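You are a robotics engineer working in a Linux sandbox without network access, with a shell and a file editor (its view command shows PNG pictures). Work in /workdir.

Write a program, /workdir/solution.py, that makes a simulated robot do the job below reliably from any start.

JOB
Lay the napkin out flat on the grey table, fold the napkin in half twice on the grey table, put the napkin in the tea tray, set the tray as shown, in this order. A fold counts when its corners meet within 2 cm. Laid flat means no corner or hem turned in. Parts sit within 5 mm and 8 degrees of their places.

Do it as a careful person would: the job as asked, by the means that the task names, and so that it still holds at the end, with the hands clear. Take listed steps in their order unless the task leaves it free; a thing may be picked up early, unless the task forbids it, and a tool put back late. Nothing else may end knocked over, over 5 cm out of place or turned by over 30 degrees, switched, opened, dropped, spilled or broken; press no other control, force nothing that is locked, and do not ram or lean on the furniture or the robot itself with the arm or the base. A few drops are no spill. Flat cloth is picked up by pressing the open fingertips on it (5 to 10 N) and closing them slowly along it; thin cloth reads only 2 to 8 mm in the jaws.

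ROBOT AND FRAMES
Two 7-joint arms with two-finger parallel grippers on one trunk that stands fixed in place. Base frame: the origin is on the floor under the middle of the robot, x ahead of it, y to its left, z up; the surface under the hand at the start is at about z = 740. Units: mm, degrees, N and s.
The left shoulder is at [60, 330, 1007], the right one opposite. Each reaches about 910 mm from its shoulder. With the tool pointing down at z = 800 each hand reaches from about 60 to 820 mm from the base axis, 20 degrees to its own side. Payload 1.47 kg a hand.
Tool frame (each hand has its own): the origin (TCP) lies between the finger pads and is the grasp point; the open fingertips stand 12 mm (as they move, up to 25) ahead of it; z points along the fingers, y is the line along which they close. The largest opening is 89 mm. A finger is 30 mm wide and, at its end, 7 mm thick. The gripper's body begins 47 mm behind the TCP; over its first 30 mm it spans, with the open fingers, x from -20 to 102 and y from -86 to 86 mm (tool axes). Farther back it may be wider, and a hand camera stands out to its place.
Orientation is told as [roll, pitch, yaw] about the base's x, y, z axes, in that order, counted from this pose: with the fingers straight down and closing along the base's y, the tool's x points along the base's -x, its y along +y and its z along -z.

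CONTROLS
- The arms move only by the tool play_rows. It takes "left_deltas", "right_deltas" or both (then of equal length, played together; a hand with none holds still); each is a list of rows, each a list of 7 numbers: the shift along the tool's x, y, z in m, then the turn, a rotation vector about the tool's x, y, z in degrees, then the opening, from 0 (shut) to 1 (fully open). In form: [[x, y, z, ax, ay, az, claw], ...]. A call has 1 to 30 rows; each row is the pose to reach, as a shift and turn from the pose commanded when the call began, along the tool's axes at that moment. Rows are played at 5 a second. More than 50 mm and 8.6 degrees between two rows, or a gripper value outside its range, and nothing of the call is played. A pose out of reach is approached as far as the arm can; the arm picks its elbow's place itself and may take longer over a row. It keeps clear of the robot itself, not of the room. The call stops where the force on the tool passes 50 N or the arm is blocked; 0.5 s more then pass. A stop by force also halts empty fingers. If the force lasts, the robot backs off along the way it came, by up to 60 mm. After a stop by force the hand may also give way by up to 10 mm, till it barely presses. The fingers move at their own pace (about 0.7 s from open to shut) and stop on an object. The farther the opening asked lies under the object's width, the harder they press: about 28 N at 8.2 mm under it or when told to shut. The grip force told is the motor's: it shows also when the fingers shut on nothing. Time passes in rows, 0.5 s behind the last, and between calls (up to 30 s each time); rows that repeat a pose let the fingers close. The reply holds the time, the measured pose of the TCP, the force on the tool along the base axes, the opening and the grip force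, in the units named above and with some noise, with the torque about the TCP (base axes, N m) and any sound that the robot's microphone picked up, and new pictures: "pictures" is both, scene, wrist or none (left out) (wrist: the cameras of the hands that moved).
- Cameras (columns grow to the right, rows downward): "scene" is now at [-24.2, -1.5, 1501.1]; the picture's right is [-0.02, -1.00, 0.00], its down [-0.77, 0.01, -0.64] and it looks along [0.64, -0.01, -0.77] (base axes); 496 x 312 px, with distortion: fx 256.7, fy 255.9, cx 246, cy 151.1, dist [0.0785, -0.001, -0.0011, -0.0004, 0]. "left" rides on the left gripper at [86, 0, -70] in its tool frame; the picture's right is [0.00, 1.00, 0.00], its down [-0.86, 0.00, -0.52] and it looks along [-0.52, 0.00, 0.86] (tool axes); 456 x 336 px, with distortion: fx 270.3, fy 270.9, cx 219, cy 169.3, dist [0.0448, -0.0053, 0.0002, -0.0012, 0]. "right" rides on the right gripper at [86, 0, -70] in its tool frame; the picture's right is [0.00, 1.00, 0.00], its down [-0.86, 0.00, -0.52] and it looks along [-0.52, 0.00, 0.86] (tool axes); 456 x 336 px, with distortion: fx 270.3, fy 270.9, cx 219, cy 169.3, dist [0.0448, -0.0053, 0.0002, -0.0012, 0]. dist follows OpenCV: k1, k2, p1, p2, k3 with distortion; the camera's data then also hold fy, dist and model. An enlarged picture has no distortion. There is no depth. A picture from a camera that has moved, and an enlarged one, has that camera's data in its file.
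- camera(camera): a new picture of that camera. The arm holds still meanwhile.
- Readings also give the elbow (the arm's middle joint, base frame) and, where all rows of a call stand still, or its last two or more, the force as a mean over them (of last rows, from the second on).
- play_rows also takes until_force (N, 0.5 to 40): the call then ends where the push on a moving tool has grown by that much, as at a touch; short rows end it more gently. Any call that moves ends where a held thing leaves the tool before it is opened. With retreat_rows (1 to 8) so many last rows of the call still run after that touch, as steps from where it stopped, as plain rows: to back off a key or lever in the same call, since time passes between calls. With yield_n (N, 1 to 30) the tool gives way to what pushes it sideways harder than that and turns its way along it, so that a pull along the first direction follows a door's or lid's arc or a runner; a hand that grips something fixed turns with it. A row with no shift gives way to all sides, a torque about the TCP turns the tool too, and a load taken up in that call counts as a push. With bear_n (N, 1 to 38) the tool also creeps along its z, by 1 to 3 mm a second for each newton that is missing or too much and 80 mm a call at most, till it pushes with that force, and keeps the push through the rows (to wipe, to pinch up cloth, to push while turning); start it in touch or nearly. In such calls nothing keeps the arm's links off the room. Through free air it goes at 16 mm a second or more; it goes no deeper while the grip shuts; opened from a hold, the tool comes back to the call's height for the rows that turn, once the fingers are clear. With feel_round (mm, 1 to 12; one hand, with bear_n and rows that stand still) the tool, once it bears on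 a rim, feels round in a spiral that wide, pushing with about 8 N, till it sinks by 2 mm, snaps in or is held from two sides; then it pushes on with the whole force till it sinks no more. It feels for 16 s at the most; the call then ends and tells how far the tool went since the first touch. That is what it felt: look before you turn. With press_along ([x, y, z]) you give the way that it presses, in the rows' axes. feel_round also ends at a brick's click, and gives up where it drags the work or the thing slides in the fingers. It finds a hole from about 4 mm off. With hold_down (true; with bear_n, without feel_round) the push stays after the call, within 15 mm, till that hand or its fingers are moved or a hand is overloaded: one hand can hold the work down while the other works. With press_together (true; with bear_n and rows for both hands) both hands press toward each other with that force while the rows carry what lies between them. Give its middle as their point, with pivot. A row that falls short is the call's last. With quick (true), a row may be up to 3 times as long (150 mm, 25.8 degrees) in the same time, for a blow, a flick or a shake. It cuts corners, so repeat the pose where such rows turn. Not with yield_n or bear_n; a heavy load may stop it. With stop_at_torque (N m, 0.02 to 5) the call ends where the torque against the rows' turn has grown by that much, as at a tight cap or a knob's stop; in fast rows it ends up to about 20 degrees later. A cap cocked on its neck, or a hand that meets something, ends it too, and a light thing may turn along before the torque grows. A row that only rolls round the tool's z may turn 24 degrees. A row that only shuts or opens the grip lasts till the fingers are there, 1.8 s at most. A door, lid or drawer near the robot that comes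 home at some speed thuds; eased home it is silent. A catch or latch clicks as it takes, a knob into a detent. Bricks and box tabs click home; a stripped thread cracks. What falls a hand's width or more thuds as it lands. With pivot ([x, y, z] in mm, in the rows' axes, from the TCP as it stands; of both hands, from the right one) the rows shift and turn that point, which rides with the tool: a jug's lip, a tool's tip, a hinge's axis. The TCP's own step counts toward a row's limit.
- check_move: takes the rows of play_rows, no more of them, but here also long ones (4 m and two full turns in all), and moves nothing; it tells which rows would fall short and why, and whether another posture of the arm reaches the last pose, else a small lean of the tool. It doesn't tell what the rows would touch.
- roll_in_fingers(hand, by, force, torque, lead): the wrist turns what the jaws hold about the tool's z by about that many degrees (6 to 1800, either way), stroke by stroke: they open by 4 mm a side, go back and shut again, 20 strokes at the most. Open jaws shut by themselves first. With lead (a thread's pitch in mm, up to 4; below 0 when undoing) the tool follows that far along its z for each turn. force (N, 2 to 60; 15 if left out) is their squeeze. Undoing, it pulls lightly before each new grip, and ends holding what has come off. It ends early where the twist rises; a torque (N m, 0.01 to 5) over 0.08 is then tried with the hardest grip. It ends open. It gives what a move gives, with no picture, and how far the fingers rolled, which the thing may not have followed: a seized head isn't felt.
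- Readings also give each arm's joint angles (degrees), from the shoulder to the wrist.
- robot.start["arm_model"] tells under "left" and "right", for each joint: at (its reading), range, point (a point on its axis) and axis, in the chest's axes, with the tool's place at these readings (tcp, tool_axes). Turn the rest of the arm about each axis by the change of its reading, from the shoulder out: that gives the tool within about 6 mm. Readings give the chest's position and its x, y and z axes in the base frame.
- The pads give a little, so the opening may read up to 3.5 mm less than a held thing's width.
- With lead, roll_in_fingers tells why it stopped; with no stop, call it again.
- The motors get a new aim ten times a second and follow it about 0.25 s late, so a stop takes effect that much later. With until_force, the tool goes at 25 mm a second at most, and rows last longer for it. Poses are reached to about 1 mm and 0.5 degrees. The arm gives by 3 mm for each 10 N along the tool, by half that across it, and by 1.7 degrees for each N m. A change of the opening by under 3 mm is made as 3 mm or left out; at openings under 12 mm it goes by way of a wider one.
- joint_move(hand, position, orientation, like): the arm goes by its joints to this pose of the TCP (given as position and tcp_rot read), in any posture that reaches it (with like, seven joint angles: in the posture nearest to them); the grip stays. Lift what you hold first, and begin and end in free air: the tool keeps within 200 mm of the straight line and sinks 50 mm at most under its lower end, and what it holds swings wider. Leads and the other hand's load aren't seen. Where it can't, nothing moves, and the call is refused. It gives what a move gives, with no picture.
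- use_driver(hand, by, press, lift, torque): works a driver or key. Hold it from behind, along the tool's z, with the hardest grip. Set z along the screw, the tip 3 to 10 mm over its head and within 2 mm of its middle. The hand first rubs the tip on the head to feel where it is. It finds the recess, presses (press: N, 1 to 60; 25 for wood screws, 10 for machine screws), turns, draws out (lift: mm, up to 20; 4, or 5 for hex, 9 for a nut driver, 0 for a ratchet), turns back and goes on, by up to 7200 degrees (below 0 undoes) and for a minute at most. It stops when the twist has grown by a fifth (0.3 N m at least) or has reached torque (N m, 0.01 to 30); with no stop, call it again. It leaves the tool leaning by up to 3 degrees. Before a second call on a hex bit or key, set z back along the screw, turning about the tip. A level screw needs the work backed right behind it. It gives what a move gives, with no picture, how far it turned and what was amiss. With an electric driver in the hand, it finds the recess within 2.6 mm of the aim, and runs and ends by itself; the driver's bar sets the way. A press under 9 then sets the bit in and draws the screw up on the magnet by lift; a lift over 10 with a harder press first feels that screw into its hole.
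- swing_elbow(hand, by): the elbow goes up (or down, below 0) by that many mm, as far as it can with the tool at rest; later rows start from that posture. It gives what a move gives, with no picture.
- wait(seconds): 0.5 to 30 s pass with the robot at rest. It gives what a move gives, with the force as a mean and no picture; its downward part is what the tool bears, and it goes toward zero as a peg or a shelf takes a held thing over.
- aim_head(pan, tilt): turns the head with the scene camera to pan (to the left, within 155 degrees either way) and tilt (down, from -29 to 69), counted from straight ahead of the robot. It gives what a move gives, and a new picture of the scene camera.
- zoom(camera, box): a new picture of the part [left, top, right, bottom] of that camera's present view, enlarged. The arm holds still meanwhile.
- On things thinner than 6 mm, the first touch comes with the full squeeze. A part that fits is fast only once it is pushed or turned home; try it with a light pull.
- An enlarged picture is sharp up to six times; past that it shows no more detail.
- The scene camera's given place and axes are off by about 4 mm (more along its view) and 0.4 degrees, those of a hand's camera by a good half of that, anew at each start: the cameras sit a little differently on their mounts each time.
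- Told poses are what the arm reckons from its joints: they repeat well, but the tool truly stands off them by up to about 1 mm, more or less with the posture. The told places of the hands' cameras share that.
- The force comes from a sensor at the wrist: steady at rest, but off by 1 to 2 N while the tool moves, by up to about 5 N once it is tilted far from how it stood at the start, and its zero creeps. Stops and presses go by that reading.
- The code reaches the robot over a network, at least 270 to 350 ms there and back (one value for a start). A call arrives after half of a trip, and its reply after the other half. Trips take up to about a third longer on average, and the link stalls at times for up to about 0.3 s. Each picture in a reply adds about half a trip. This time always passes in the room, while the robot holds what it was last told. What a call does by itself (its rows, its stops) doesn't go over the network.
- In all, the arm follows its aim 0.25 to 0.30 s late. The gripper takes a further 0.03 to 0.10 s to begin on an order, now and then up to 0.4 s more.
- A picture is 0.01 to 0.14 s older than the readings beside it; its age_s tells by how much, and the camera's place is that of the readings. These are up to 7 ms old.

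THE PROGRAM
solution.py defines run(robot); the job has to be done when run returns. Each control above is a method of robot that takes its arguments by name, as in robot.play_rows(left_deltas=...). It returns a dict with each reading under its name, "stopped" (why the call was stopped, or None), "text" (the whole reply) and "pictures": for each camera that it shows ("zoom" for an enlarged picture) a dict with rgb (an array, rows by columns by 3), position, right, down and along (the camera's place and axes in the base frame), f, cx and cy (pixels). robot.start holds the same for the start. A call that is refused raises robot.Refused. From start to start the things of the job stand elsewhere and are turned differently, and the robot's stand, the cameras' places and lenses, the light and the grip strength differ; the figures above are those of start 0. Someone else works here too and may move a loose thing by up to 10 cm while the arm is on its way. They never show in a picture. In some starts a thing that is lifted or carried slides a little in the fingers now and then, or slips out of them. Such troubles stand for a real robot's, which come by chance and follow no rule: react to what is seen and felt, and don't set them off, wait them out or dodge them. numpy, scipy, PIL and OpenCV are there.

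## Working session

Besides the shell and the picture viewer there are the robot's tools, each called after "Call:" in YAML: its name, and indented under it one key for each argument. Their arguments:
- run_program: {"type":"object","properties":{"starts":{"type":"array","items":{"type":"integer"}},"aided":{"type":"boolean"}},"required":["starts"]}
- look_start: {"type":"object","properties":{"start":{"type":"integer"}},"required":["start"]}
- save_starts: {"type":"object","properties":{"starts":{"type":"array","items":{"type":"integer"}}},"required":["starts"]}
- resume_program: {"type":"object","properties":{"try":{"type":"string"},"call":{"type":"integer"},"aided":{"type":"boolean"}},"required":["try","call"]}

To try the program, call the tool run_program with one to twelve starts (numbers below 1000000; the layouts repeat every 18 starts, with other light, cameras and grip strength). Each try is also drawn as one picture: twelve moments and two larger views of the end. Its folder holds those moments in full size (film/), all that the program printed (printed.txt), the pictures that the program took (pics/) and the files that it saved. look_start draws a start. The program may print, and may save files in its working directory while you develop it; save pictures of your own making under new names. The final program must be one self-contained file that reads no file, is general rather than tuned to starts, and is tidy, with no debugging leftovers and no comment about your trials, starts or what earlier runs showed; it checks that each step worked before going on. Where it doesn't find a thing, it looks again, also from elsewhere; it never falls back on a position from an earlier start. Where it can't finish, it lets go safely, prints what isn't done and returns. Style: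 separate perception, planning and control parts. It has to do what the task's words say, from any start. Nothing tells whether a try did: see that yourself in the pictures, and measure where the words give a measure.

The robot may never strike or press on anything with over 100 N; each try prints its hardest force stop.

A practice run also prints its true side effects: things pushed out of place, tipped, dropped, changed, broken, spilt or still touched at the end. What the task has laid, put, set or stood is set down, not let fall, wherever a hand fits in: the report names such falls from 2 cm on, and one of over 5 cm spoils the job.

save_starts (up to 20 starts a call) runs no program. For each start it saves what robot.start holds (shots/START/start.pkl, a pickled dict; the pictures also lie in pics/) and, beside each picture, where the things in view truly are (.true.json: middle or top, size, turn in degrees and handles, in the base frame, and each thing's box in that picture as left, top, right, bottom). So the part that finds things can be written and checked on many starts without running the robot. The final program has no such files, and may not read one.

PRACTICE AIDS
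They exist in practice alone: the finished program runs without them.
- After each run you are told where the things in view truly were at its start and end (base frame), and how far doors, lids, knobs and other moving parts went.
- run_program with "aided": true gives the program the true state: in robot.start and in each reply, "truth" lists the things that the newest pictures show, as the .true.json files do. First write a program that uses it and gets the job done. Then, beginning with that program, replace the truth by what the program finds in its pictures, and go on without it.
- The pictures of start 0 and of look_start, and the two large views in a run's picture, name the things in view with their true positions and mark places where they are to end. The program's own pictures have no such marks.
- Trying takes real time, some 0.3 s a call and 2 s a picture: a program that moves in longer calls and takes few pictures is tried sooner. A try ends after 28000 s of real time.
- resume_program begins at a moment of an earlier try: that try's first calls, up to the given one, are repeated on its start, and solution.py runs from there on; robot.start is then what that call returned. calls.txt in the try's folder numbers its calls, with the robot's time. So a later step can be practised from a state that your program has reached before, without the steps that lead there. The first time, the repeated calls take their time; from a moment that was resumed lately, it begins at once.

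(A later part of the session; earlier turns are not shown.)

View /workdir/tmp/a.png

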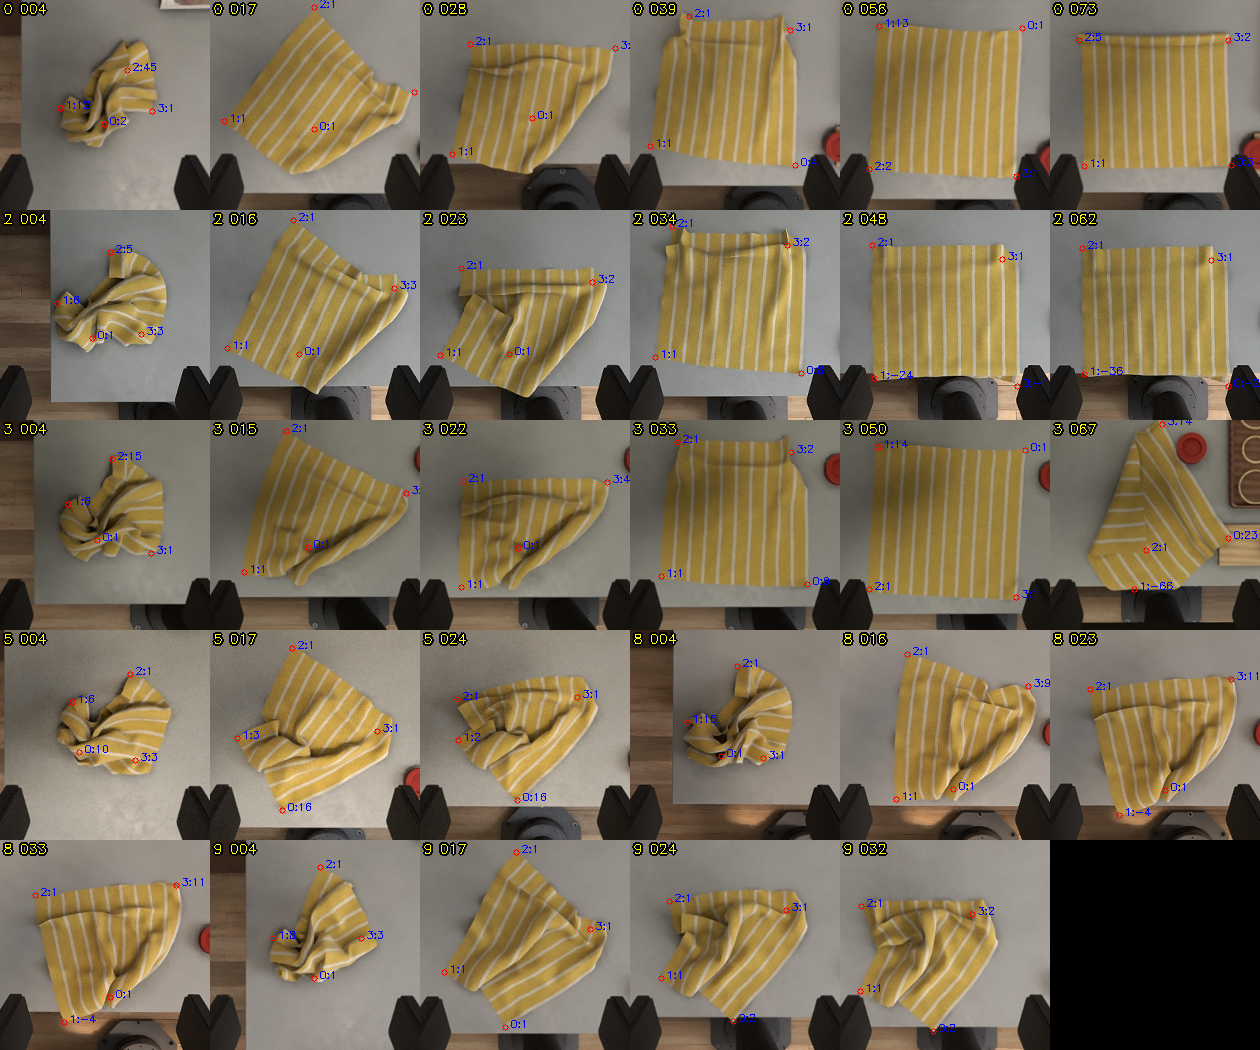

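```bash
cd /workdir; ls; wc -l src/*.py dev/*; cat src/00_head.py src/10_geometry.py src/20_pictures.py
```

```text
__pycache__
dev
pics
runs
shots
solution.py
src
start0
tmp
   26 src/00_head.py
  129 src/10_geometry.py
  130 src/20_pictures.py
   71 src/22_napkin.py
   32 src/30_planning.py
  112 src/40_control.py
  152 src/50_napkin_steps.py
  205 dev/base.py
   12 dev/e1.py
   12 dev/heaps.py
   41 dev/hooks.py
    3 dev/last.sh
   10 dev/lib.py
   16 dev/looks.py
    3 dev/m.sh
    2 dev/mk.sh
   15 dev/mont.py
  971 total
"""Lay a napkin flat, fold it twice, put it in the tea tray and set the tray.

Parts: geometry, perception, planning, control, and the steps of the job.
Lengths are in mm, angles in degrees, places in the robot's base frame.
"""
from collections import namedtuple

import cv2
import numpy as np
from scipy import ndimage, optimize
from scipy.spatial.transform import Rotation

HANDS = ("left", "right")
SHOULDER = {"left": np.array([60.0, 330.0, 1007.0]), "right": np.array([60.0, -330.0, 1007.0])}
HAND_CAMERA = np.array([86.0, 0.0, -70.0])  # in the tool's frame
CAMERA_SLANT = 31.0                         # between the hand camera's view and the fingers
FULL_OPEN = 88.8
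TABLE = 740.0                               # height of the table's top
NAPKIN = 294.0                              # side of the napkin
HEM_STRIPE = 6.0                            # width of the white stripe along one hem


class Failed(Exception):
    """A step of the job could not be done."""


# ----------------------------------------------------------------------------
# Geometry
#
# A pose is an array [x, y, z, heading, lean_x, lean_y, opening]. The heading is the
# side on which the hand's camera sits, the lean is the way the fingers point away
# from straight down. Poses of this form can be blended linearly.
# ----------------------------------------------------------------------------

def unit(degrees):
    return np.array([np.cos(np.radians(degrees)), np.sin(np.radians(degrees))])


def azimuth(v):
    return float(np.degrees(np.arctan2(v[1], v[0])))


def wrap(degrees, around=0.0):
    return (degrees - around + 180.0) % 360.0 - 180.0 + around


def distance(a, b):
    return float(np.linalg.norm(np.asarray(a, float) - b))


def leaning(lean):
    return Rotation.from_rotvec([lean[1], -lean[0], 0.0], degrees=True)


def tool_axes(heading, lean):
    """The tool's x, y and z as the columns of a matrix."""
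    turn = leaning(lean) * Rotation.from_euler("z", heading, degrees=True)
    return turn.as_matrix() @ np.diag([1.0, -1.0, -1.0])


def axes_of(pose):
    return tool_axes(pose[3], pose[4:6])


def heading_and_lean(axes):
    along = axes[:, 2]
    lean = np.degrees(np.arctan2(np.hypot(*along[:2]), -along[2])) * unit(azimuth(along))
    return azimuth(leaning(lean).inv().apply(axes[:, 0])), lean


def finger_length(opening):
    """How far the fingertips stand ahead of the TCP: the fingers swing on links."""
    return np.sqrt(62.0 ** 2 - ((opening - 13.0) / 2) ** 2) - 36.8


def tcp_at(point, heading, lean=(0, 0), opening=0.0):
    return np.array([*point, heading, *lean, opening], float)


def pinch_at(point, heading, lean=(0, 0), opening=0.0):
    """The pose in which the fingertips, once shut, meet at the point."""
    return tcp_at(point - tool_axes(heading, lean)[:, 2] * finger_length(0.0), heading, lean, opening)


def tips_at(point, heading, lean=(0, 0), opening=0.0):
    """The pose with the fingertips on either side of the point, their lowest edge at its height."""
    axes = tool_axes(heading, lean)
    tcp = point - axes[:, 2] * finger_length(opening)
    tcp[2] += 13.0 * abs(axes[2, 0]) + (opening / 2 + 5.0) * abs(axes[2, 1])
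    return tcp_at(tcp, heading, lean, opening)


def lower_finger_at(point, heading, lean, opening):
    """The pose of a leaning tool with the inner edge of its lower fingertip at the point."""
    axes = tool_axes(heading, lean)
    upward = axes[:, 1] * np.sign(axes[2, 1])
    return tcp_at(point + upward * opening / 2 - axes[:, 2] * finger_length(opening), heading, lean, opening)


def camera_at(point, heading):
    """The pose in which the hand's camera is at the point and looks straight down."""
    lean = CAMERA_SLANT * unit(heading)
    return tcp_at(point - tool_axes(heading, lean) @ HAND_CAMERA, heading, lean, FULL_OPEN)


def over_table(xy, height):
    return np.array([xy[0], xy[1], TABLE + height])


def shifted(pose, by):
    return pose + np.r_[by, 0, 0, 0, 0]


def opened(pose, opening):
    return np.r_[pose[:6], opening]


def lean_to_reach(hand, point, spare=15.0):
    """The least lean, away from the shoulder, with which the fingertips reach the point."""
    out = point[:2] - SHOULDER[hand][:2]
    for degrees in range(61):
        cos, sin = unit(degrees)
        wrist = (np.hypot(*out) - 76 * cos - 272 * sin, point[2] + 272 * cos - 76 * sin - SHOULDER[hand][2])
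        if np.hypot(*wrist) < 648.0 - spare:
            break
    return degrees * unit(azimuth(out))


def lean_back(hand, point, most):
    """The lean that points the fingers back towards the robot by as much as the reach allows, up to most."""
    for degrees in np.arange(-most, 1.0, 2.5):
        wrist = point - tool_axes(0, (degrees, 0))[:, 2] * 272 - SHOULDER[hand]
        if np.linalg.norm(wrist) < 648.0 + 76 * np.cos(np.radians(degrees)) - 20:
            return np.array([degrees, 0.0])
    return lean_to_reach(hand, point)


def hand_balls(pose):
    """Centres and radii of balls that wrap the fingers, the gripper, its camera and the wrist."""
    half = pose[6] / 2
    balls = [(92, 0, -78, 26), (62, 0, -110, 16), (-55, 0, -150, 25), (0, 0, -170, 48), (0, 0, -220, 52),
             (0, 0, -265, 55)]
    for side in (-1, 1):
        balls += [(0, side * (half + 4), 8, 18), (0, side * (half + 22), -40, 26), (0, side * 28, -80, 42),
                  (0, side * 28, -125, 42)]
    balls = np.array(balls, float)
    return pose[:3] + balls[:, :3] @ axes_of(pose).T, balls[:, 3]


def gap_between(pose, other):
    (centres, radii), (other_centres, other_radii) = hand_balls(pose), hand_balls(other)
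    spans = np.linalg.norm(centres[:, None] - other_centres[None], axis=2)
    return float((spans - radii[:, None] - other_radii[None]).min())


# ----------------------------------------------------------------------------
# Perception: pictures and the table
# ----------------------------------------------------------------------------

def project(picture, points):
    """Pixel places of points given in the base frame."""
    rays = np.asarray(points, float) - picture["position"]
    depth = np.maximum(rays @ picture["along"], 1e-3)
    x, y = rays @ picture["right"] / depth, rays @ picture["down"] / depth
    k1, k2, p1, p2, k3 = picture.get("dist", (0,) * 5)
    r2 = np.minimum(x * x + y * y, 4.0)
    gain = 1 + r2 * (k1 + r2 * (k2 + r2 * k3))
    x, y = (x * gain + 2 * p1 * x * y + p2 * (r2 + 2 * x * x), y * gain + p1 * (r2 + 2 * y * y) + 2 * p2 * x * y)
    return np.stack([picture["cx"] + picture["f"] * x, picture["cy"] + picture.get("fy", picture["f"]) * y], -1)


def sample(image, pixels):
    """The image's values at any array of pixel places."""
    coordinates = [pixels[..., 1], pixels[..., 0]]
    if image.ndim == 2:
        return ndimage.map_coordinates(image, coordinates, output=float, order=1, mode="nearest")
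    return np.stack([sample(image[..., k], pixels) for k in range(image.shape[2])], -1)


def tones(rgb):
    """Logarithms of brightness, red over green and green over blue: shade shifts only the first."""
    red, green, blue = np.moveaxis(np.log(np.asarray(rgb, np.float32) + 4), -1, 0)
    return np.stack([green, red - green, green - blue], -1)


def disc(radius):
    return cv2.getStructuringElement(cv2.MORPH_ELLIPSE, (2 * int(radius) + 1,) * 2)


def grown(mask, by):
    """The mask grown, or shrunk for a negative number, by so many pixels."""
    return (cv2.dilate if by > 0 else cv2.erode)(mask.astype(np.uint8), disc(abs(by))) > 0


def blobs(mask, least_area=1):
    """The mask's connected pieces, the largest first."""
    count, labels, stats, _ = cv2.connectedComponentsWithStats(mask.astype(np.uint8))
    areas = stats[:, cv2.CC_STAT_AREA]
    return [labels == k for k in sorted(range(1, count), key=lambda k: -areas[k]) if areas[k] >= least_area]


def fit_line(along, across, tolerance):
    """Offset and slope of the line through most of the points, and the share of them on it."""
    slopes = np.linspace(-0.12, 0.12, 49)
    misses = [np.median(abs(across - s * along - np.median(across - s * along))) for s in slopes]
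    slope = slopes[int(np.argmin(misses))]
    offset = np.median(across - slope * along)
    for _ in range(3):
        near = abs(across - offset - slope * along) < tolerance
        if near.sum() > 5:
            slope, offset = np.polyfit(along[near], across[near], 1)
    return offset, slope, near.mean()


class TopView:
    """A picture redrawn as if from straight above: columns run along x, rows along y."""

    def __init__(self, picture, centre, half, scale=1.0, height=TABLE, fingers=False):
        self.picture, self.scale, self.height = picture, scale, height
        self.origin = np.asarray(centre[:2], float) - half
        steps = np.arange(0, 2 * half, scale)
        self.x, self.y = np.meshgrid(self.origin[0] + steps, self.origin[1] + steps)
        pixels = project(picture, np.stack([self.x, self.y, np.full_like(self.x, height)], -1)).astype(np.float32)
        column, row = pixels[..., 0], pixels[..., 1]
        rows, columns = picture["rgb"].shape[:2]
        self.seen = (column > 1) & (column < columns - 2) & (row > 1) & (row < rows - 2)
        self.rgb = cv2.remap(picture["rgb"], column, row, cv2.INTER_CUBIC, borderMode=cv2.BORDER_REPLICATE)
        self.tones = tones(cv2.GaussianBlur(self.rgb.astype(np.float32), (0, 0), 0.8))
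        if fingers:
            beside = (row > 0.6 * rows) & (abs(column - picture["cx"]) > 0.16 * columns)
            dark = self.tones[..., 0] < np.median(self.tones[..., 0][self.seen]) - 0.6
            self.seen &= ~grown(beside & dark, 5 / scale)

    def place(self, pixels):
        return self.origin + np.asarray(pixels, float) * self.scale

    def pixel(self, places):
        return (np.asarray(places, float) - self.origin) / self.scale

    def at(self, image, places):
        return sample(image, self.pixel(places))

    def places(self, mask):
        return np.stack([self.x[mask], self.y[mask]], 1)


class Edge(namedtuple("Edge", "offset slope")):
    """An edge of the table: x as a function of y for the near one, y of x for the left one."""

    def __call__(self, along):
        return self.offset + self.slope * along


def find_edge(view, inside, cloth, side):
    """The first long straight step in colour, going from a point on the table to its near or left side."""
    arrange = (lambda a: a[:, ::-1]) if side == "near" else (lambda a: np.swapaxes(a, 0, 1))
    outward, along = (view.x, view.y) if side == "near" else (view.y, view.x)
    start = inside[0 if side == "near" else 1]
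    outward, along = arrange(outward)[0], arrange(along)[:, 0]
    colours = ndimage.gaussian_filter(arrange(view.tones) * [1.0, 2.0, 2.0], (2, 0, 0))
    step = np.linalg.norm(ndimage.gaussian_filter1d(colours, 1.5, axis=1, order=1), axis=2) / view.scale
    usable = arrange(grown(view.seen, -4) & ~grown(cloth, 14 / view.scale))
    strong = ndimage.maximum_filter1d(step > 0.035, 5, axis=1) & usable
    first = int(np.argmin(abs(outward - start)))
    rows = np.arange(len(along))
    best = []
    for slope in np.linspace(-0.1, 0.1, 21):
        columns = np.arange(len(outward))[None] + np.round(slope * (rows - rows.mean())).astype(int)[:, None]
        columns = np.clip(columns, 0, len(outward) - 1)
        hits = strong[rows[:, None], columns].sum(0) * view.scale
        room = usable[rows[:, None], columns].sum(0) * view.scale
        best += [(k, hits[k], columns[:, k]) for k in np.flatnonzero((hits > 120) & (hits > 0.55 * room)) if k > first]
    if not best:
        return None
    nearest = min(k for k, _, _ in best)
    line = max((c for c in best if c[0] < nearest + 16 / view.scale), key=lambda c: c[1])[2]
    points = []
    for row in np.flatnonzero(strong[rows, line]):
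        window = np.arange(max(line[row] - 5, 0), min(line[row] + 6, len(outward)))
        weights = np.maximum(step[row, window] - 0.6 * step[row, window].max(), 0)
        points.append((along[row], np.average(outward[window], weights=weights + 1e-9)))
    offset, slope, _ = fit_line(*np.transpose(points), 1.5)
    return Edge(offset, slope)
```

```bash
cd /workdir; cat src/22_napkin.py src/30_planning.py src/40_control.py
```

```text
# ----------------------------------------------------------------------------
# Perception: the napkin
# ----------------------------------------------------------------------------

def yellowness(colours):
    """High for the napkin's yellow, near zero for grey, white and wood in any light."""
    return colours[..., 2] - np.maximum(colours[..., 1], 0.12 - colours[..., 1])


class Cloth:
    """The napkin as it lies in a top view."""

    def __init__(self, view, mask, yellow):
        self.view, self.mask, self.yellow = view, mask, yellow
        self.area = mask.sum() * view.scale ** 2
        self.centre = view.places(mask).mean(0)
        self.whole = not (grown(mask, 3) & ~view.seen).any()
        contour = max(cv2.findContours(mask.astype(np.uint8), cv2.RETR_EXTERNAL, cv2.CHAIN_APPROX_NONE)[0], key=len)
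        points = view.place(contour[:, 0])
        if cv2.contourArea(contour, oriented=True) < 0:
            points = points[::-1]
        run = np.r_[0, np.cumsum(np.linalg.norm(np.diff(points, axis=0), axis=1))]
        # The outline runs anticlockwise in steps of 2 mm.
        self.outline = np.stack([np.interp(np.arange(0, run[-1], 2.0), run, points[:, k]) for k in (0, 1)], 1)

    def across_stripes(self, places, blur=8.0):
        """The direction across the stripes at each place."""
        inner = grown(self.mask, -4 / self.view.scale)
        slope_y, slope_x = np.gradient(cv2.GaussianBlur(self.yellow, (0, 0), 1.0 / self.view.scale))
        doubled = [cv2.GaussianBlur(part * inner, (0, 0), blur / self.view.scale)
                   for part in (slope_x ** 2 - slope_y ** 2, 2 * slope_x * slope_y)]
        angle = np.arctan2(self.view.at(doubled[1], places), self.view.at(doubled[0], places)) / 2
        return np.stack([np.cos(angle), np.sin(angle)], -1)

    def tangents(self, reach=5):
        chords = np.roll(self.outline, -reach, 0) - np.roll(self.outline, reach, 0)
        return chords / np.maximum(np.linalg.norm(chords, axis=1, keepdims=True), 1e-6)


def find_cloth(view):
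    """The napkin in a top view, or None."""
    yellow = yellowness(view.tones)
    seeds = grown(grown((yellow > 0.22) & view.seen, -2 / view.scale), 8 / view.scale)
    pieces = blobs(seeds, 3000 / view.scale ** 2)
    if not pieces:
        return None
    around = grown(pieces[0], 30 / view.scale) & ~grown(pieces[0], 6 / view.scale) & view.seen
    ground, cloth = np.median(yellow[around]), np.percentile(yellow[pieces[0]], 65)
    yellow = ((yellow - ground) / (cloth - ground)).astype(np.float32)
    mask = (yellow > 0.45) & grown(pieces[0], 12 / view.scale) & view.seen
    mask = grown(grown(mask, -1 / view.scale), 1 / view.scale)
    mask = grown(grown(mask, 7 / view.scale), -7 / view.scale)
    return Cloth(view, ndimage.binary_fill_holes(blobs(mask)[0]), yellow)


def longest_hem(cloth):
    """The longest stretch of the outline on which the stripes end, and its inward normals."""
    tangents = cloth.tangents()
    inward = tangents[:, ::-1] * [-1, 1]
    across = cloth.across_stripes(cloth.outline + 12 * inward)
    deep = cloth.view.at(cloth.mask.astype(float), cloth.outline + 40 * inward) > 0.5
    score = np.where((abs((across * tangents).sum(1)) > 0.7) & deep, 1.0, -1.5)
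    best, total, first = (0.0, 0, 1), 0.0, 0
    for k, value in enumerate(np.tile(score, 2)):
        total, first = (total + value, first) if total > 0 else (value, k)
        if total > best[0] and k - first < len(score):
            best = (total, first, k + 1)
    stretch = np.arange(best[1], best[2]) % len(score)
    return cloth.outline[stretch], inward[stretch]


# ----------------------------------------------------------------------------
# Planning
# ----------------------------------------------------------------------------

Grip = namedtuple("Grip", "place heading")
PINCH_OPENING = 50.0


def hem_ends(cloth, margin, inset):
    """For each hand a place just inside its end of the longest free hem, heading out across that hem."""
    hem, inward = longest_hem(cloth)
    inward = ndimage.gaussian_filter1d(inward, 8, axis=0, mode="nearest")
    skip = int(min(margin / 2, len(hem) / 3))
    ends = [Grip(hem[k] + inset * unit(azimuth(inward[k])), azimuth(-inward[k])) for k in (-1 - skip, skip)]
    if not -50 < azimuth(ends[0].place - ends[1].place) < 130:
        ends = [Grip(end.place, wrap(end.heading + 180)) for end in ends[::-1]]
    return dict(zip(HANDS, ends))


def near_hem(cloth, inboard):
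    """For each hand the point of the near hem that lies so far in from its corner, heading into the cloth."""
    outline, grips = cloth.outline, {}
    for hand, side in zip(HANDS, (1, -1)):
        corner = int(np.argmax(outline @ [-1, side]))
        stretch = outline[(corner + side * np.arange(3, inboard // 2 + 12)) % len(outline)]
        along = np.linalg.svd(stretch - stretch.mean(0))[2][0]
        along *= np.sign(along @ (stretch[-1] - stretch[0]))
        place = stretch.mean(0) + along * (inboard + (outline[corner] - stretch.mean(0)) @ along)
        grips[hand] = Grip(place, wrap(azimuth(along) + side * 90))
    return grips


# ----------------------------------------------------------------------------
# Control
# ----------------------------------------------------------------------------

class Arms:
    """Moves the hands along poses and keeps the robot's latest readings."""

    def __init__(self, robot):
        self.robot = robot
        self.readings = dict(robot.start)
        self.opening = {hand: 0.0 if self.readings[hand + "_grip_force"] > 10 else self.width(hand) for hand in HANDS}

    def note(self, reply):
        self.readings.update(reply)
        return reply

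    def width(self, hand):
        return self.readings[hand + "_gripper_width"]

    def force(self, hand):
        return np.array(self.readings[hand + "_ft_force"])

    def measured(self, hand):
        """Where the hand stands, its opening being the one last asked for."""
        axes = Rotation.from_euler("xyz", self.readings[hand + "_tcp_rot"], degrees=True).as_matrix()
        heading, lean = heading_and_lean(axes @ np.diag([-1.0, 1.0, -1.0]))
        position = np.array(self.readings[hand + "_position"], float)
        return tcp_at(position, wrap(heading, azimuth(position - SHOULDER[hand])), lean, self.opening[hand])

    def pose(self, hand):
        """Where the hand was told to stand: it gives way to the force on it."""
        pose, force = self.measured(hand), self.force(hand)
        if np.linalg.norm(force) < 2.5:
            return pose
        axes = axes_of(pose)
        return shifted(pose, -axes @ (axes.T @ force * [0.15, 0.15, 0.3]))

    def move(self, ways, step=45.0, turn=8.0, **options):
        """Takes each named hand through its list of poses, the hands in step with each other."""
        now = {hand: self.pose(hand) for hand in ways}
        rows = {hand: [] for hand in ways}
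        for goals in zip(*ways.values()):
            goals = {hand: np.array(goal, float) for hand, goal in zip(ways, goals)}
            count = 1
            for hand, goal in goals.items():
                goal[3] = wrap(goal[3], azimuth(goal[:3] - SHOULDER[hand]))
                change = goal - now[hand]
                count = max(count, np.linalg.norm(change[:3]) / step, np.linalg.norm(change[3:6]) / turn)
            for hand, goal in goals.items():
                rows[hand] += list(np.linspace(now[hand], goal, int(np.ceil(count)) + 1)[1:])
            now = goals
        return self.play(rows, **options)

    def go(self, hand, *poses, **options):
        return self.move({hand: poses}, **options)

    def play(self, rows, **options):
        count = len(next(iter(rows.values())))
        base = {hand: self.pose(hand) for hand in HANDS}
        if min(gap_between(*(rows[h][k] if h in rows else base[h] for h in HANDS)) for k in range(count)) < 0:
            raise Failed("the hands would meet")
        for first in range(0, count, 30):
            deltas = {}
            for hand in rows:
                part = rows[hand][first:first + 30]
                deltas[hand + "_deltas"] = [self.row(base[hand], pose) for pose in part]
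                base[hand], self.opening[hand] = part[-1], part[-1][6]
            reply = self.note(self.robot.play_rows(**deltas, **options))
            if reply["stopped"]:
                if "until_force" not in options:
                    raise Failed("a move was stopped: " + reply["stopped"])
                break
        return reply

    @staticmethod
    def row(base, pose):
        back = axes_of(base).T
        turn = Rotation.from_matrix(back @ axes_of(pose)).as_rotvec(degrees=True)
        return np.r_[back @ (pose[:3] - base[:3]) / 1000, turn, np.clip(pose[6] / FULL_OPEN, 0, 1)].tolist()

    def swing(self, hand, pose):
        """Goes through free air to the pose, ending in the arm's plain elbow-up posture."""
        out = azimuth(pose[:3] - SHOULDER[hand])
        side = 1 if hand == "left" else -1
        angles = Rotation.from_matrix(axes_of(pose) @ np.diag([-1.0, 1.0, -1.0])).as_euler("xyz", degrees=True)
        self.note(self.robot.joint_move(hand=hand, position=pose[:3].tolist(), orientation=angles.tolist(),
                                        like=[-side * out, 0, 0, 100, 0, 70, side * wrap(pose[3] - out)]))
        if abs(self.opening[hand] - pose[6]) > 1:
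            self.go(hand, pose, pose, pose)

    def rise(self, hands, by, opening=None):
        poses = {hand: shifted(self.pose(hand), [0, 0, by]) for hand in hands}
        self.move({hand: [pose if opening is None else opened(pose, opening)] for hand, pose in poses.items()})

    def touch(self, hand, towards):
        """Creeps along the given shift until the tool meets something. Tells where, or None."""
        reply = self.go(hand, shifted(self.pose(hand), towards), step=2.0, until_force=3.0)
        return self.measured(hand) if reply["stopped"] else None

    def picture(self, camera):
        return self.note(self.robot.camera(camera=camera))["pictures"][camera]

    def close_up(self, camera, picture, points):
        """An enlarged picture of the part of the camera's present view that holds the points."""
        pixels = project(picture, points)
        size = np.array(picture["rgb"].shape[1::-1], float)
        half = size * min(0.5, max((np.ptp(pixels, axis=0) / 2 / size).max(), 1 / 12))
        middle = np.clip((pixels.min(0) + pixels.max(0)) / 2, half, size - half)
        box = np.r_[middle - half, middle + half].round().astype(int).tolist()
        return self.note(self.robot.zoom(camera=camera, box=box))["pictures"]["zoom"]
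```

```bash
cd /workdir; cat src/50_napkin_steps.py dev/hooks.py dev/e1.py dev/mk.sh dev/lib.py dev/looks.py dev/m.sh
```

```text
# ----------------------------------------------------------------------------
# Steps: the napkin
# ----------------------------------------------------------------------------

PARKED = {"left": tcp_at([400, 400, 1050], 0, opening=FULL_OPEN),
          "right": tcp_at([430, -260, 1000], 30, opening=FULL_OPEN)}
VIEW_HEIGHT = 390.0
SCOOP_LEAN = 12.0
OVERHANG = 17.0


class NapkinWork:
    """Spreads, folds and stows the napkin."""

    def __init__(self, arms):
        self.arms = arms
        self.near = self.left = None  # the table's edges
        self.lane = None              # y along which the napkin is spread
        self.cloth = None             # the napkin as last seen

    def look(self, centre):
        """Looks down on the napkin with the left hand's camera."""
        self.arms.go("right", PARKED["right"])
        for _ in range(3):
            self.arms.swing("left", camera_at(over_table(centre - [35, 0], VIEW_HEIGHT), 0))
            picture = self.arms.picture("left")
            self.cloth = find_cloth(TopView(picture, picture["position"], 330, fingers=True))
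            if self.cloth is None or self.cloth.whole:
                break
            centre = self.cloth.centre
        if self.cloth is None:
            raise Failed("the napkin is not to be seen")
        return self.cloth

    def slide(self, starts, goals, opening):
        """Presses the fingertips on the cloth and draws it over the table."""
        def tips(hand, grip, height):
            lean = lean_to_reach(hand, over_table(grip.place, 0))
            return tips_at(over_table(grip.place, height), grip.heading, lean, opening)

        self.arms.move({h: [tips(h, starts[h], 80), tips(h, starts[h], 8)] for h in starts})
        self.arms.move({h: [tips(h, starts[h], 3)] * 4 + [tips(h, goals[h], 3)] * 2 for h in starts},
                       step=18, turn=5, bear_n=4)
        self.arms.rise(starts, 70)

    def pinch(self, grips):
        """Pinches the cloth up with both hands at once. Tells whether both hold it."""
        def tips(hand, height, opening=PINCH_OPENING):
            return opened(tips_at(over_table(grips[hand].place, height), grips[hand].heading, opening=PINCH_OPENING), opening)

        self.arms.move({h: [tips(h, 130), tips(h, 8)] for h in grips})
        closing = [PINCH_OPENING] * 5 + list(np.linspace(PINCH_OPENING, 0, 11))
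        self.arms.move({h: [tips(h, 3, opening) for opening in closing] for h in grips}, bear_n=7)
        self.arms.rise(grips, 50)
        return all(self.arms.width(h) > 0.7 for h in grips)

    def feel_near_edge(self):
        """Touches the near edge with the finger that is to pass along it, and corrects the seen edge."""
        y = self.lane - 200
        start = [lower_finger_at(over_table([self.near(y) - 16, y], height), 90, (SCOOP_LEAN, 0), 86) for height in (70, -9)]
        self.arms.go("right", *start)
        touched = self.arms.touch("right", [30, 0, 0])
        if touched is None:
            raise Failed("the table's near edge is not where it was seen")
        self.arms.go("right", *start[::-1])
        return touched[0] - start[1][0] - 16

    def scoop(self, ys):
        """Takes the hem that overhangs the near edge by its faces: the lower finger lifts it, the other shuts on it."""
        def poses(hand, *path):
            edge = self.near(ys[hand]) + self.near_error
            return [lower_finger_at(over_table([edge + inward, ys[hand]], height), 90, (SCOOP_LEAN, 0), opening)
                    for inward, height, opening in path]

        self.arms.move({h: poses(h, (-32, 30, 86), (-32, -14, 86)) for h in ys})
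        self.arms.move({h: poses(h, (-14, -15, 86), (-2, 2, 86), (3, 5, 86),
                                 *[(4, 5, opening) for opening in (70, 54, 38, 24, 12, 0, 0, 0)]) for h in ys}, step=7)
        return all(self.arms.width(h) > 0.5 for h in ys)

    def take_near_hem(self, inboard):
        """Slides the near hem over the table's edge and takes it by its faces, a hand near each corner."""
        hem = near_hem(self.cloth, inboard)
        half = distance(hem["left"].place, hem["right"].place) / 2
        ys = {"left": self.lane + half, "right": self.lane - half}
        self.slide({h: Grip(hem[h].place + 42 * unit(hem[h].heading), hem[h].heading + 90) for h in HANDS},
                   {h: Grip([self.near(ys[h]) + 42 - OVERHANG, ys[h]], 90) for h in HANDS}, 0)
        return self.scoop(ys)

    def hang(self, heading):
        """Lifts the cloth that both hands hold and pulls it taut between them."""
        left, right = (self.arms.pose(h) for h in HANDS)
        middle, span = (left[:2] + right[:2]) / 2, left[:2] - right[:2]
        goal = np.array([self.near(self.lane) + 110, self.lane])
        ways = {h: [] for h in HANDS}
        for share in np.linspace(0.2, 1, 5):
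            centre = middle + share * (goal - middle)
            half = np.linalg.norm(span) / 2 * unit(azimuth(span) + share * (90 - azimuth(span)))
            for hand, start, side in (("left", left, 1), ("right", right, -1)):
                height = start[2] + share * (TABLE + 330 - start[2])
                ways[hand].append(tcp_at([*(centre + side * half), height], start[3] + share * (heading - start[3])))
        self.arms.move(ways, step=35)
        more = (NAPKIN - np.linalg.norm(span)) / 2
        self.arms.move({h: [shifted(ways[h][-1], [0, side * more, 0])] for h, side in zip(HANDS, (1, -1))},
                       step=2, until_force=2.0)

    def draw_over_edge(self, end):
        """Lets the cloth hang beyond the near edge and draws it over that edge onto the table."""
        held = {h: self.arms.measured(h) for h in HANDS}
        half = (held["left"][1] - held["right"][1] - 6) / 2

        def poses(inward, height, back):
            points = {h: over_table([self.near(self.lane) + inward, self.lane + side * half], height)
                      for h, side in zip(HANDS, (1, -1))}
            return {h: pinch_at(points[h], held[h][3], lean_back(h, points[h], back)) for h in HANDS}

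        path = [poses(*p) for p in ((60, 335, 0), (-45, 335, 10), (-45, 335, 10), (-45, 205, 15), (0, 125, 25),
                                    (150, 55, 25), (end, 18, 25))]
        self.arms.move({h: [p[h] for p in path] for h in HANDS}, step=30)
        self.let_go()

    def let_go(self):
        """Opens on a hem held low over the table; the rear finger tips it forward on the way up."""
        poses = {h: self.arms.pose(h) for h in HANDS}
        path = ((0, 0, 12), (4, 0, 24), (10, 1, 28), (24, 8, 28), (36, 35, 28), (30, 90, 40))
        self.arms.move({h: [opened(shifted(poses[h], [on, 0, up]), opening) for on, up, opening in path] for h in HANDS}, step=20)

    def straighten_hem(self):
        """Draws the two ends of the longest free hem apart, so that it lies across the lane."""
        for hand, side in (("right", -1), ("left", 1)):
            end = hem_ends(self.cloth, 25, 25)[hand]
            goal = np.array([self.near(self.lane) + 200, self.lane + side * 120])
            self.slide({"left": Grip(end.place, end.heading)}, {"left": Grip(goal, 0)}, 20)
            self.look(np.array([self.near(self.lane) + 150, self.lane + 20]))

    def spread_from_hem(self, inset):
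        """Takes the crumpled napkin by a free hem and draws it out over the table's edge."""
        self.straighten_hem()
        if not self.pinch(hem_ends(self.cloth, 38, inset)):
            self.arms.rise(HANDS, 60, 50)
            return
        self.hang(0)
        self.draw_over_edge(310)

    def spread_from_corners(self):
        """Takes the napkin by its near corners and draws it out over the table's edge."""
        if not self.take_near_hem(18):
            self.arms.rise(HANDS, 60, 50)
            return
        self.hang(90)
        self.draw_over_edge(310)


# ---- development hooks ----
import pickle,time
np.set_printoptions(precision=1,suppress=True,linewidth=200)
LOG=open('log.txt','a')
def log(*a): print(*a,file=LOG,flush=True)
_note=Arms.note
def note(s,r):
    s.n=getattr(s,'n',0)+1
    if r.get('stopped') and 'as much as was asked' not in r['stopped']: log('STOPPED',s.n,r['stopped'])
    for l in r['text'].split('\n'):
        if 'reach' in l or 'sound' in l or 'heard' in l: log('NOTE',s.n,l[:170])
    return _note(s,r)
Arms.note=note
def truth(a,name): return [t for t in a.readings.get('truth',[]) if t['name']==name]
def tc(a):
    t=truth(a,'napkin'); return np.array(t[0]['own_corners']) if t else np.zeros((4,3))
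def rel(a,tag):
    t=truth(a,'napkin')
    log(tag,'n',getattr(a,'n',0),'t',a.readings['time'],*([(tc(a)-[0,0,740]).astype(int).tolist(),t[0]['lies_open'],t[0]['top_z']] if t else []),'w',a.width('left'),a.width('right'))
def show(a,h,tag=''):
    st=a.readings; log(tag,h,'n',getattr(a,'n',0),a.measured(h),'F',st[h+'_ft_force'],'w',a.width(h),'j',np.round(st[h+'_joint angles']).astype(int).tolist())
_look=NapkinWork.look
def look(s,*a,**k):
    c=_look(s,*a,**k); rel(s.arms,'look')
    pickle.dump(dict(pic=c.view.picture,truth=s.arms.readings.get('truth')),open(f'look_{s.arms.n:03d}.pkl','wb'))
    return c
NapkinWork.look=look
def after(cls,name):
    f=getattr(cls,name)
    def g(s,*a,**k):
        r=f(s,*a,**k); rel(s.arms,name+(' '+str(r) if isinstance(r,(bool,np.bool_)) else '')); return r
    setattr(cls,name,g)
def true_lane(a):
    ys=[t['centre'][1]+(175 if t['name'] in('cup board',) else 168 if t['name']=='tea tray' else 30) for t in a.readings['truth'] if 'centre' in t and t['name'] not in('napkin','tea tray leaflet')]
    return max(max(ys)+28+147,70)
def guarded(f):
    def run(robot):
        import traceback
        try: f(robot)
        except Exception: log(traceback.format_exc()[-600:]); print('EXC')
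    return run
for m in ('pinch','hang','draw_over_edge','slide','scoop'): after(NapkinWork,m)
@guarded
def run(robot):
    a=Arms(robot); w=NapkinWork(a); w.lane=true_lane(a); c=np.array(truth(a,'napkin')[0]['centre'][:2]); x0=truth(a,'grey table')[0]['top'][0]-335
    a.swing('right',PARKED['right']); c=w.look(c)
    w.near=find_edge(c.view,c.centre,c.mask,'near'); w.left=find_edge(c.view,c.centre,c.mask,'left')
    y=w.lane; w.lane=y+200-40; w.near_error=w.feel_near_edge(); w.lane=y; log('lane',w.lane,'x0',x0,'seen',w.near(y-40)-x0,'felt',w.near(y-40)+w.near_error-x0)
    a.go('right',PARKED['right'])
    w.spread_from_hem(20)
    for k in range(2):
        w.look(np.array([w.near(w.lane)+170,w.lane])); w.spread_from_corners()
    w.look(np.array([w.near(w.lane)+170,w.lane]))
#!/bin/bash
cd /workdir; cat src/*.py dev/hooks.py dev/e1.py > solution.py; python3 -m py_compile solution.py; date
import glob,pickle,sys,os
exec(''.join(open(f).read() for f in sorted(glob.glob('/workdir/src/*.py'))))
np.set_printoptions(precision=1,suppress=True,linewidth=200)
def up(im): return np.ascontiguousarray(np.swapaxes(im,0,1)[::-1,::-1])
def dot(view,im,p,col=(0,0,255),r=3,th=1): cv2.circle(im,tuple(np.round(view.pixel(p[:2])).astype(int).tolist()),r,col,th)
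def grid(ims,cols,labels=None,out='/workdir/tmp/a.png'):
    ims=[i.copy() for i in ims]
    for i,l in zip(ims,labels or []): cv2.putText(i,l,(3,13),0,0.45,(0,0,0),3); cv2.putText(i,l,(3,13),0,0.45,(0,255,255),1)
    while len(ims)%cols: ims.append(ims[0]*0)
    cv2.imwrite(out,np.vstack([np.hstack(ims[i:i+cols]) for i in range(0,len(ims),cols)]))
exec(open('/workdir/dev/lib.py').read())
# looks.py RUN index(es) cols size
run=sys.argv[1]; idx=eval(sys.argv[2]); cols=int(sys.argv[3]); sc=float(sys.argv[4]) if len(sys.argv)>4 else 1.5
ims=[];L=[]
for d in sorted(glob.glob(f'/workdir/runs/{run}*'),key=lambda d:int(d.split('start')[-1])):
    fs=sorted(glob.glob(d+'/look_*.pkl'))
    for i in (range(len(fs)) if idx is None else idx):
        if not -len(fs)<=i<len(fs): continue
        D=pickle.load(open(fs[i],'rb')); p=D['pic']; v=TopView(p,np.array(p['position'])+[30,0,0],210,sc); im=v.rgb[:,:,::-1].copy()
        im=up(im)
        for t in D['truth'] or []:
            if t['name']=='napkin':
                for k,q in enumerate(t['own_corners']):
                    u=(len(im)-1-v.pixel(q[:2])[::-1]).round().astype(int).tolist(); cv2.circle(im,u,3,(0,0,255),1); cv2.putText(im,f'{k}:{int(q[2]-740)}',(u[0]+5,u[1]),0,0.35,(255,0,0),1)
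        ims.append(im); L.append(d.split('start')[-1]+' '+fs[i][-7:-4])
grid(ims,cols,L)
#!/bin/bash
# montage of the pictures of the newest run: m.sh cols scale [skip]
cd /workdir; d=runs/$(ls runs | tail -1); python3 dev/mont.py tmp/a.png $1 $2 $(ls $d/pics/*.png | tail -n +$((${3:-0}+1)))
```

View /workdir/start0/pics/000_scene.png

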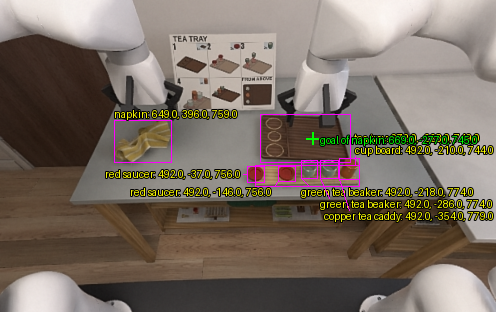

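```bash
cd /workdir; ls shots/0 shots/0/pics; cat shots/0/pics/*scene*.true.json | python3 -c "
import json,sys
d=json.load(sys.stdin)
for t in (d if isinstance(d,list) else d.get('things',d)): print(json.dumps(t))
"; cat dev/base.py | sed -n 1,205p | grep -n "def "; ls runs | tail -40
```

```text
shots/0:
pics
start.pkl

shots/0/pics:
000_left.json
000_left.png
000_left.true.json
000_right.json
000_right.png
000_right.true.json
000_scene.json
000_scene.png
000_scene.true.json
{"name": "napkin", "centre": [649.0, 396.0, 759.0], "corners": [[561.0, 403.0, 747.0], [667.0, 293.0, 750.0], [771.0, 357.0, 750.0], [635.0, 484.0, 752.0]], "top_z": 799.0, "own_corners": [[604.0, 395.0, 742.0], [635.0, 484.0, 752.0], [712.0, 349.0, 785.0], [630.0, 299.0, 741.0]], "lies_open": 0.28, "box": [114, 120, 171, 162]}
{"name": "grey table", "top": [750.0, -35.0, 740.0], "size": [1190.0, 670.0], "yaw": 90.0}
{"name": "tea tray", "top": [669.0, -277.0, 745.0], "size": [208.0, 218.0], "yaw": -94.0}
{"name": "tea tray", "centre": [672.0, -228.0, 749.0], "size": [320.0, 230.0, 18.0], "yaw": -94.0, "tilt": 0, "foot_top_z": [740.0, 758.0], "box": [260, 114, 350, 162]}
{"name": "red saucer", "centre": [492.0, -37.0, 756.0], "size": [58.0, 58.0, 14.0], "yaw": -118.0, "tilt": 0, "foot_top_z": [749.0, 762.0], "box": [247, 166, 264, 182]}
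{"name": "green tea beaker", "centre": [492.0, -218.0, 774.0], "size": [49.0, 48.0, 50.0], "yaw": -90.0, "tilt": 0, "foot_top_z": [749.0, 799.0], "box": [301, 160, 317, 178]}
{"name": "red saucer", "centre": [492.0, -146.0, 756.0], "size": [58.0, 58.0, 14.0], "yaw": -90.0, "tilt": 0, "foot_top_z": [749.0, 762.0], "box": [278, 166, 295, 181]}
{"name": "green tea beaker", "centre": [492.0, -286.0, 774.0], "size": [49.0, 48.0, 50.0], "yaw": -90.0, "tilt": 0, "foot_top_z": [749.0, 799.0], "box": [320, 160, 338, 178]}
{"name": "copper tea caddy", "centre": [492.0, -354.0, 779.0], "size": [44.0, 44.0, 60.0], "yaw": -90.0, "tilt": 0, "foot_top_z": [749.0, 809.0], "box": [339, 158, 359, 179]}
{"name": "cup board", "centre": [492.0, -210.0, 744.0], "size": [350.0, 80.0, 9.0], "yaw": -90.0, "tilt": 0, "foot_top_z": [740.0, 749.0], "box": [255, 165, 359, 186]}
6:def unit(a): a=np.radians(a); return np.array([np.cos(a),np.sin(a)])
7:def azim(v): return float(np.degrees(np.arctan2(v[1],v[0])))
8:def wrap(a,c=0): return (a-c+180)%360-180+c
9:def axes(heading,lean=(0,0)):
11:def angles(R):
15:def tiplen(w): return 25.2-62+np.sqrt(62**2-((w-13)/2)**2)
16:def W(p,heading,lean=(0,0),w=0): return np.array([*p,heading,*lean,w],float)   # TCP waypoint
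17:def T(p,heading,lean=(0,0),w=0):  # waypoint given by the lowest edge of the fingertips
23:    def __init__(s, robot):
26:    def upd(s,r):
32:    def frame(s,h):
37:    def way(s,h):
40:    def path(s, ways, step=45, turn=8, **kw):
52:    def rows(s,rows,**kw):
65:    def go(s,h,*ws,**kw): return s.path({h:list(ws)},**kw)
66:    def both(s,L,R,**kw): return s.path({'left':L,'right':R},**kw)
67:    def home(s,h,w):
71:    def show(s,h,tag=''):
73:    def truth(s,name): return [t for t in s.st.get('truth',[]) if t['name']==name]
74:    def wait(s,t): return s.upd(s.r.wait(seconds=t))
75:    def cam(s,c): return s.upd(s.r.camera(camera=c))['pictures'][c]
77:def project(pic,P):
84:def zoom_at(b,P,half,cam='scene'):
90:def nap(b,tag=''):
94:def lean_for(h,p,margin=15):
100:def view(b,h,c,z=1130,heading=0):
103:def top(pic,c,half=260,s=1.0,z=TABLE):
107:def savetop(b,pic,c,name):
113:def pinch(b,h,p,heading,lean=(0,0),w=36,force=6,z=TABLE,pictures='none'):
120:def view2(b,h,c,z=1130,heading=0):
123:def pinch2(b,specs,force=6,pictures='none'):
133:def close_on(b,h,force=6,n=8):
138:def mv2(b,ws,**k): return b.both([w[0] for w in ws],[w[1] for w in ws],**k)
139:def near_pair(C):
142:def look(b,c):
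144:def close_both(b,force=7,n=6):
150:def tc(b): return np.array(b.truth('napkin')[0]['own_corners'])
151:def balls(w):
155:def gap(a,c):
159:def rows_checked(s,rows,**kw):
165:def rel(b,o,tag): 
167:def look(b,c,name='a'):
169:def gather(b,h,force=7,n=12):
178:def spread(C):
180:def tq(b,h):
182:def variant(V):
187:def wd(b,h): return b.st[h+'_gripper_width']
188:def tip(p,heading,lean=(0,0),w=0):  # waypoint given by where the shut fingertips meet
190:def slide(b,h,p,q,hd,hd2=None,w=80,force=4,lean=(0,0),lean2=None,step=15):
195:def low(p,heading,lean,w):  # waypoint given by the inner tip edge of the lower finger
198:def scoop(b,x0,ys,th=25,hd=90,pictures='none'):
199:    def at(u,z,w): return {h:low([x0+u,ys[h],TABLE+z],hd,(th,0),w) for h in ys}
200:    def run(L,**k): return b.path({h:[a[h] for a in L] for h in ys},**k)
009_start1
010_start1
011_start1
012_start1
013_start1
014_start1
015_start1
016_start1
017_start1
018_start1
019_start1
020_start1
021_start1
022_start1
023_start1
024_start1
025_start1
026_start0
026_start2
026_start3
026_start4
026_start5
026_start6
026_start7
026_start8
026_start9
027_start0
027_start2
027_start3
027_start4
027_start5
027_start7
027_start8
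027_start9
028_start0
028_start2
028_start3
028_start5
028_start8
028_start9
```

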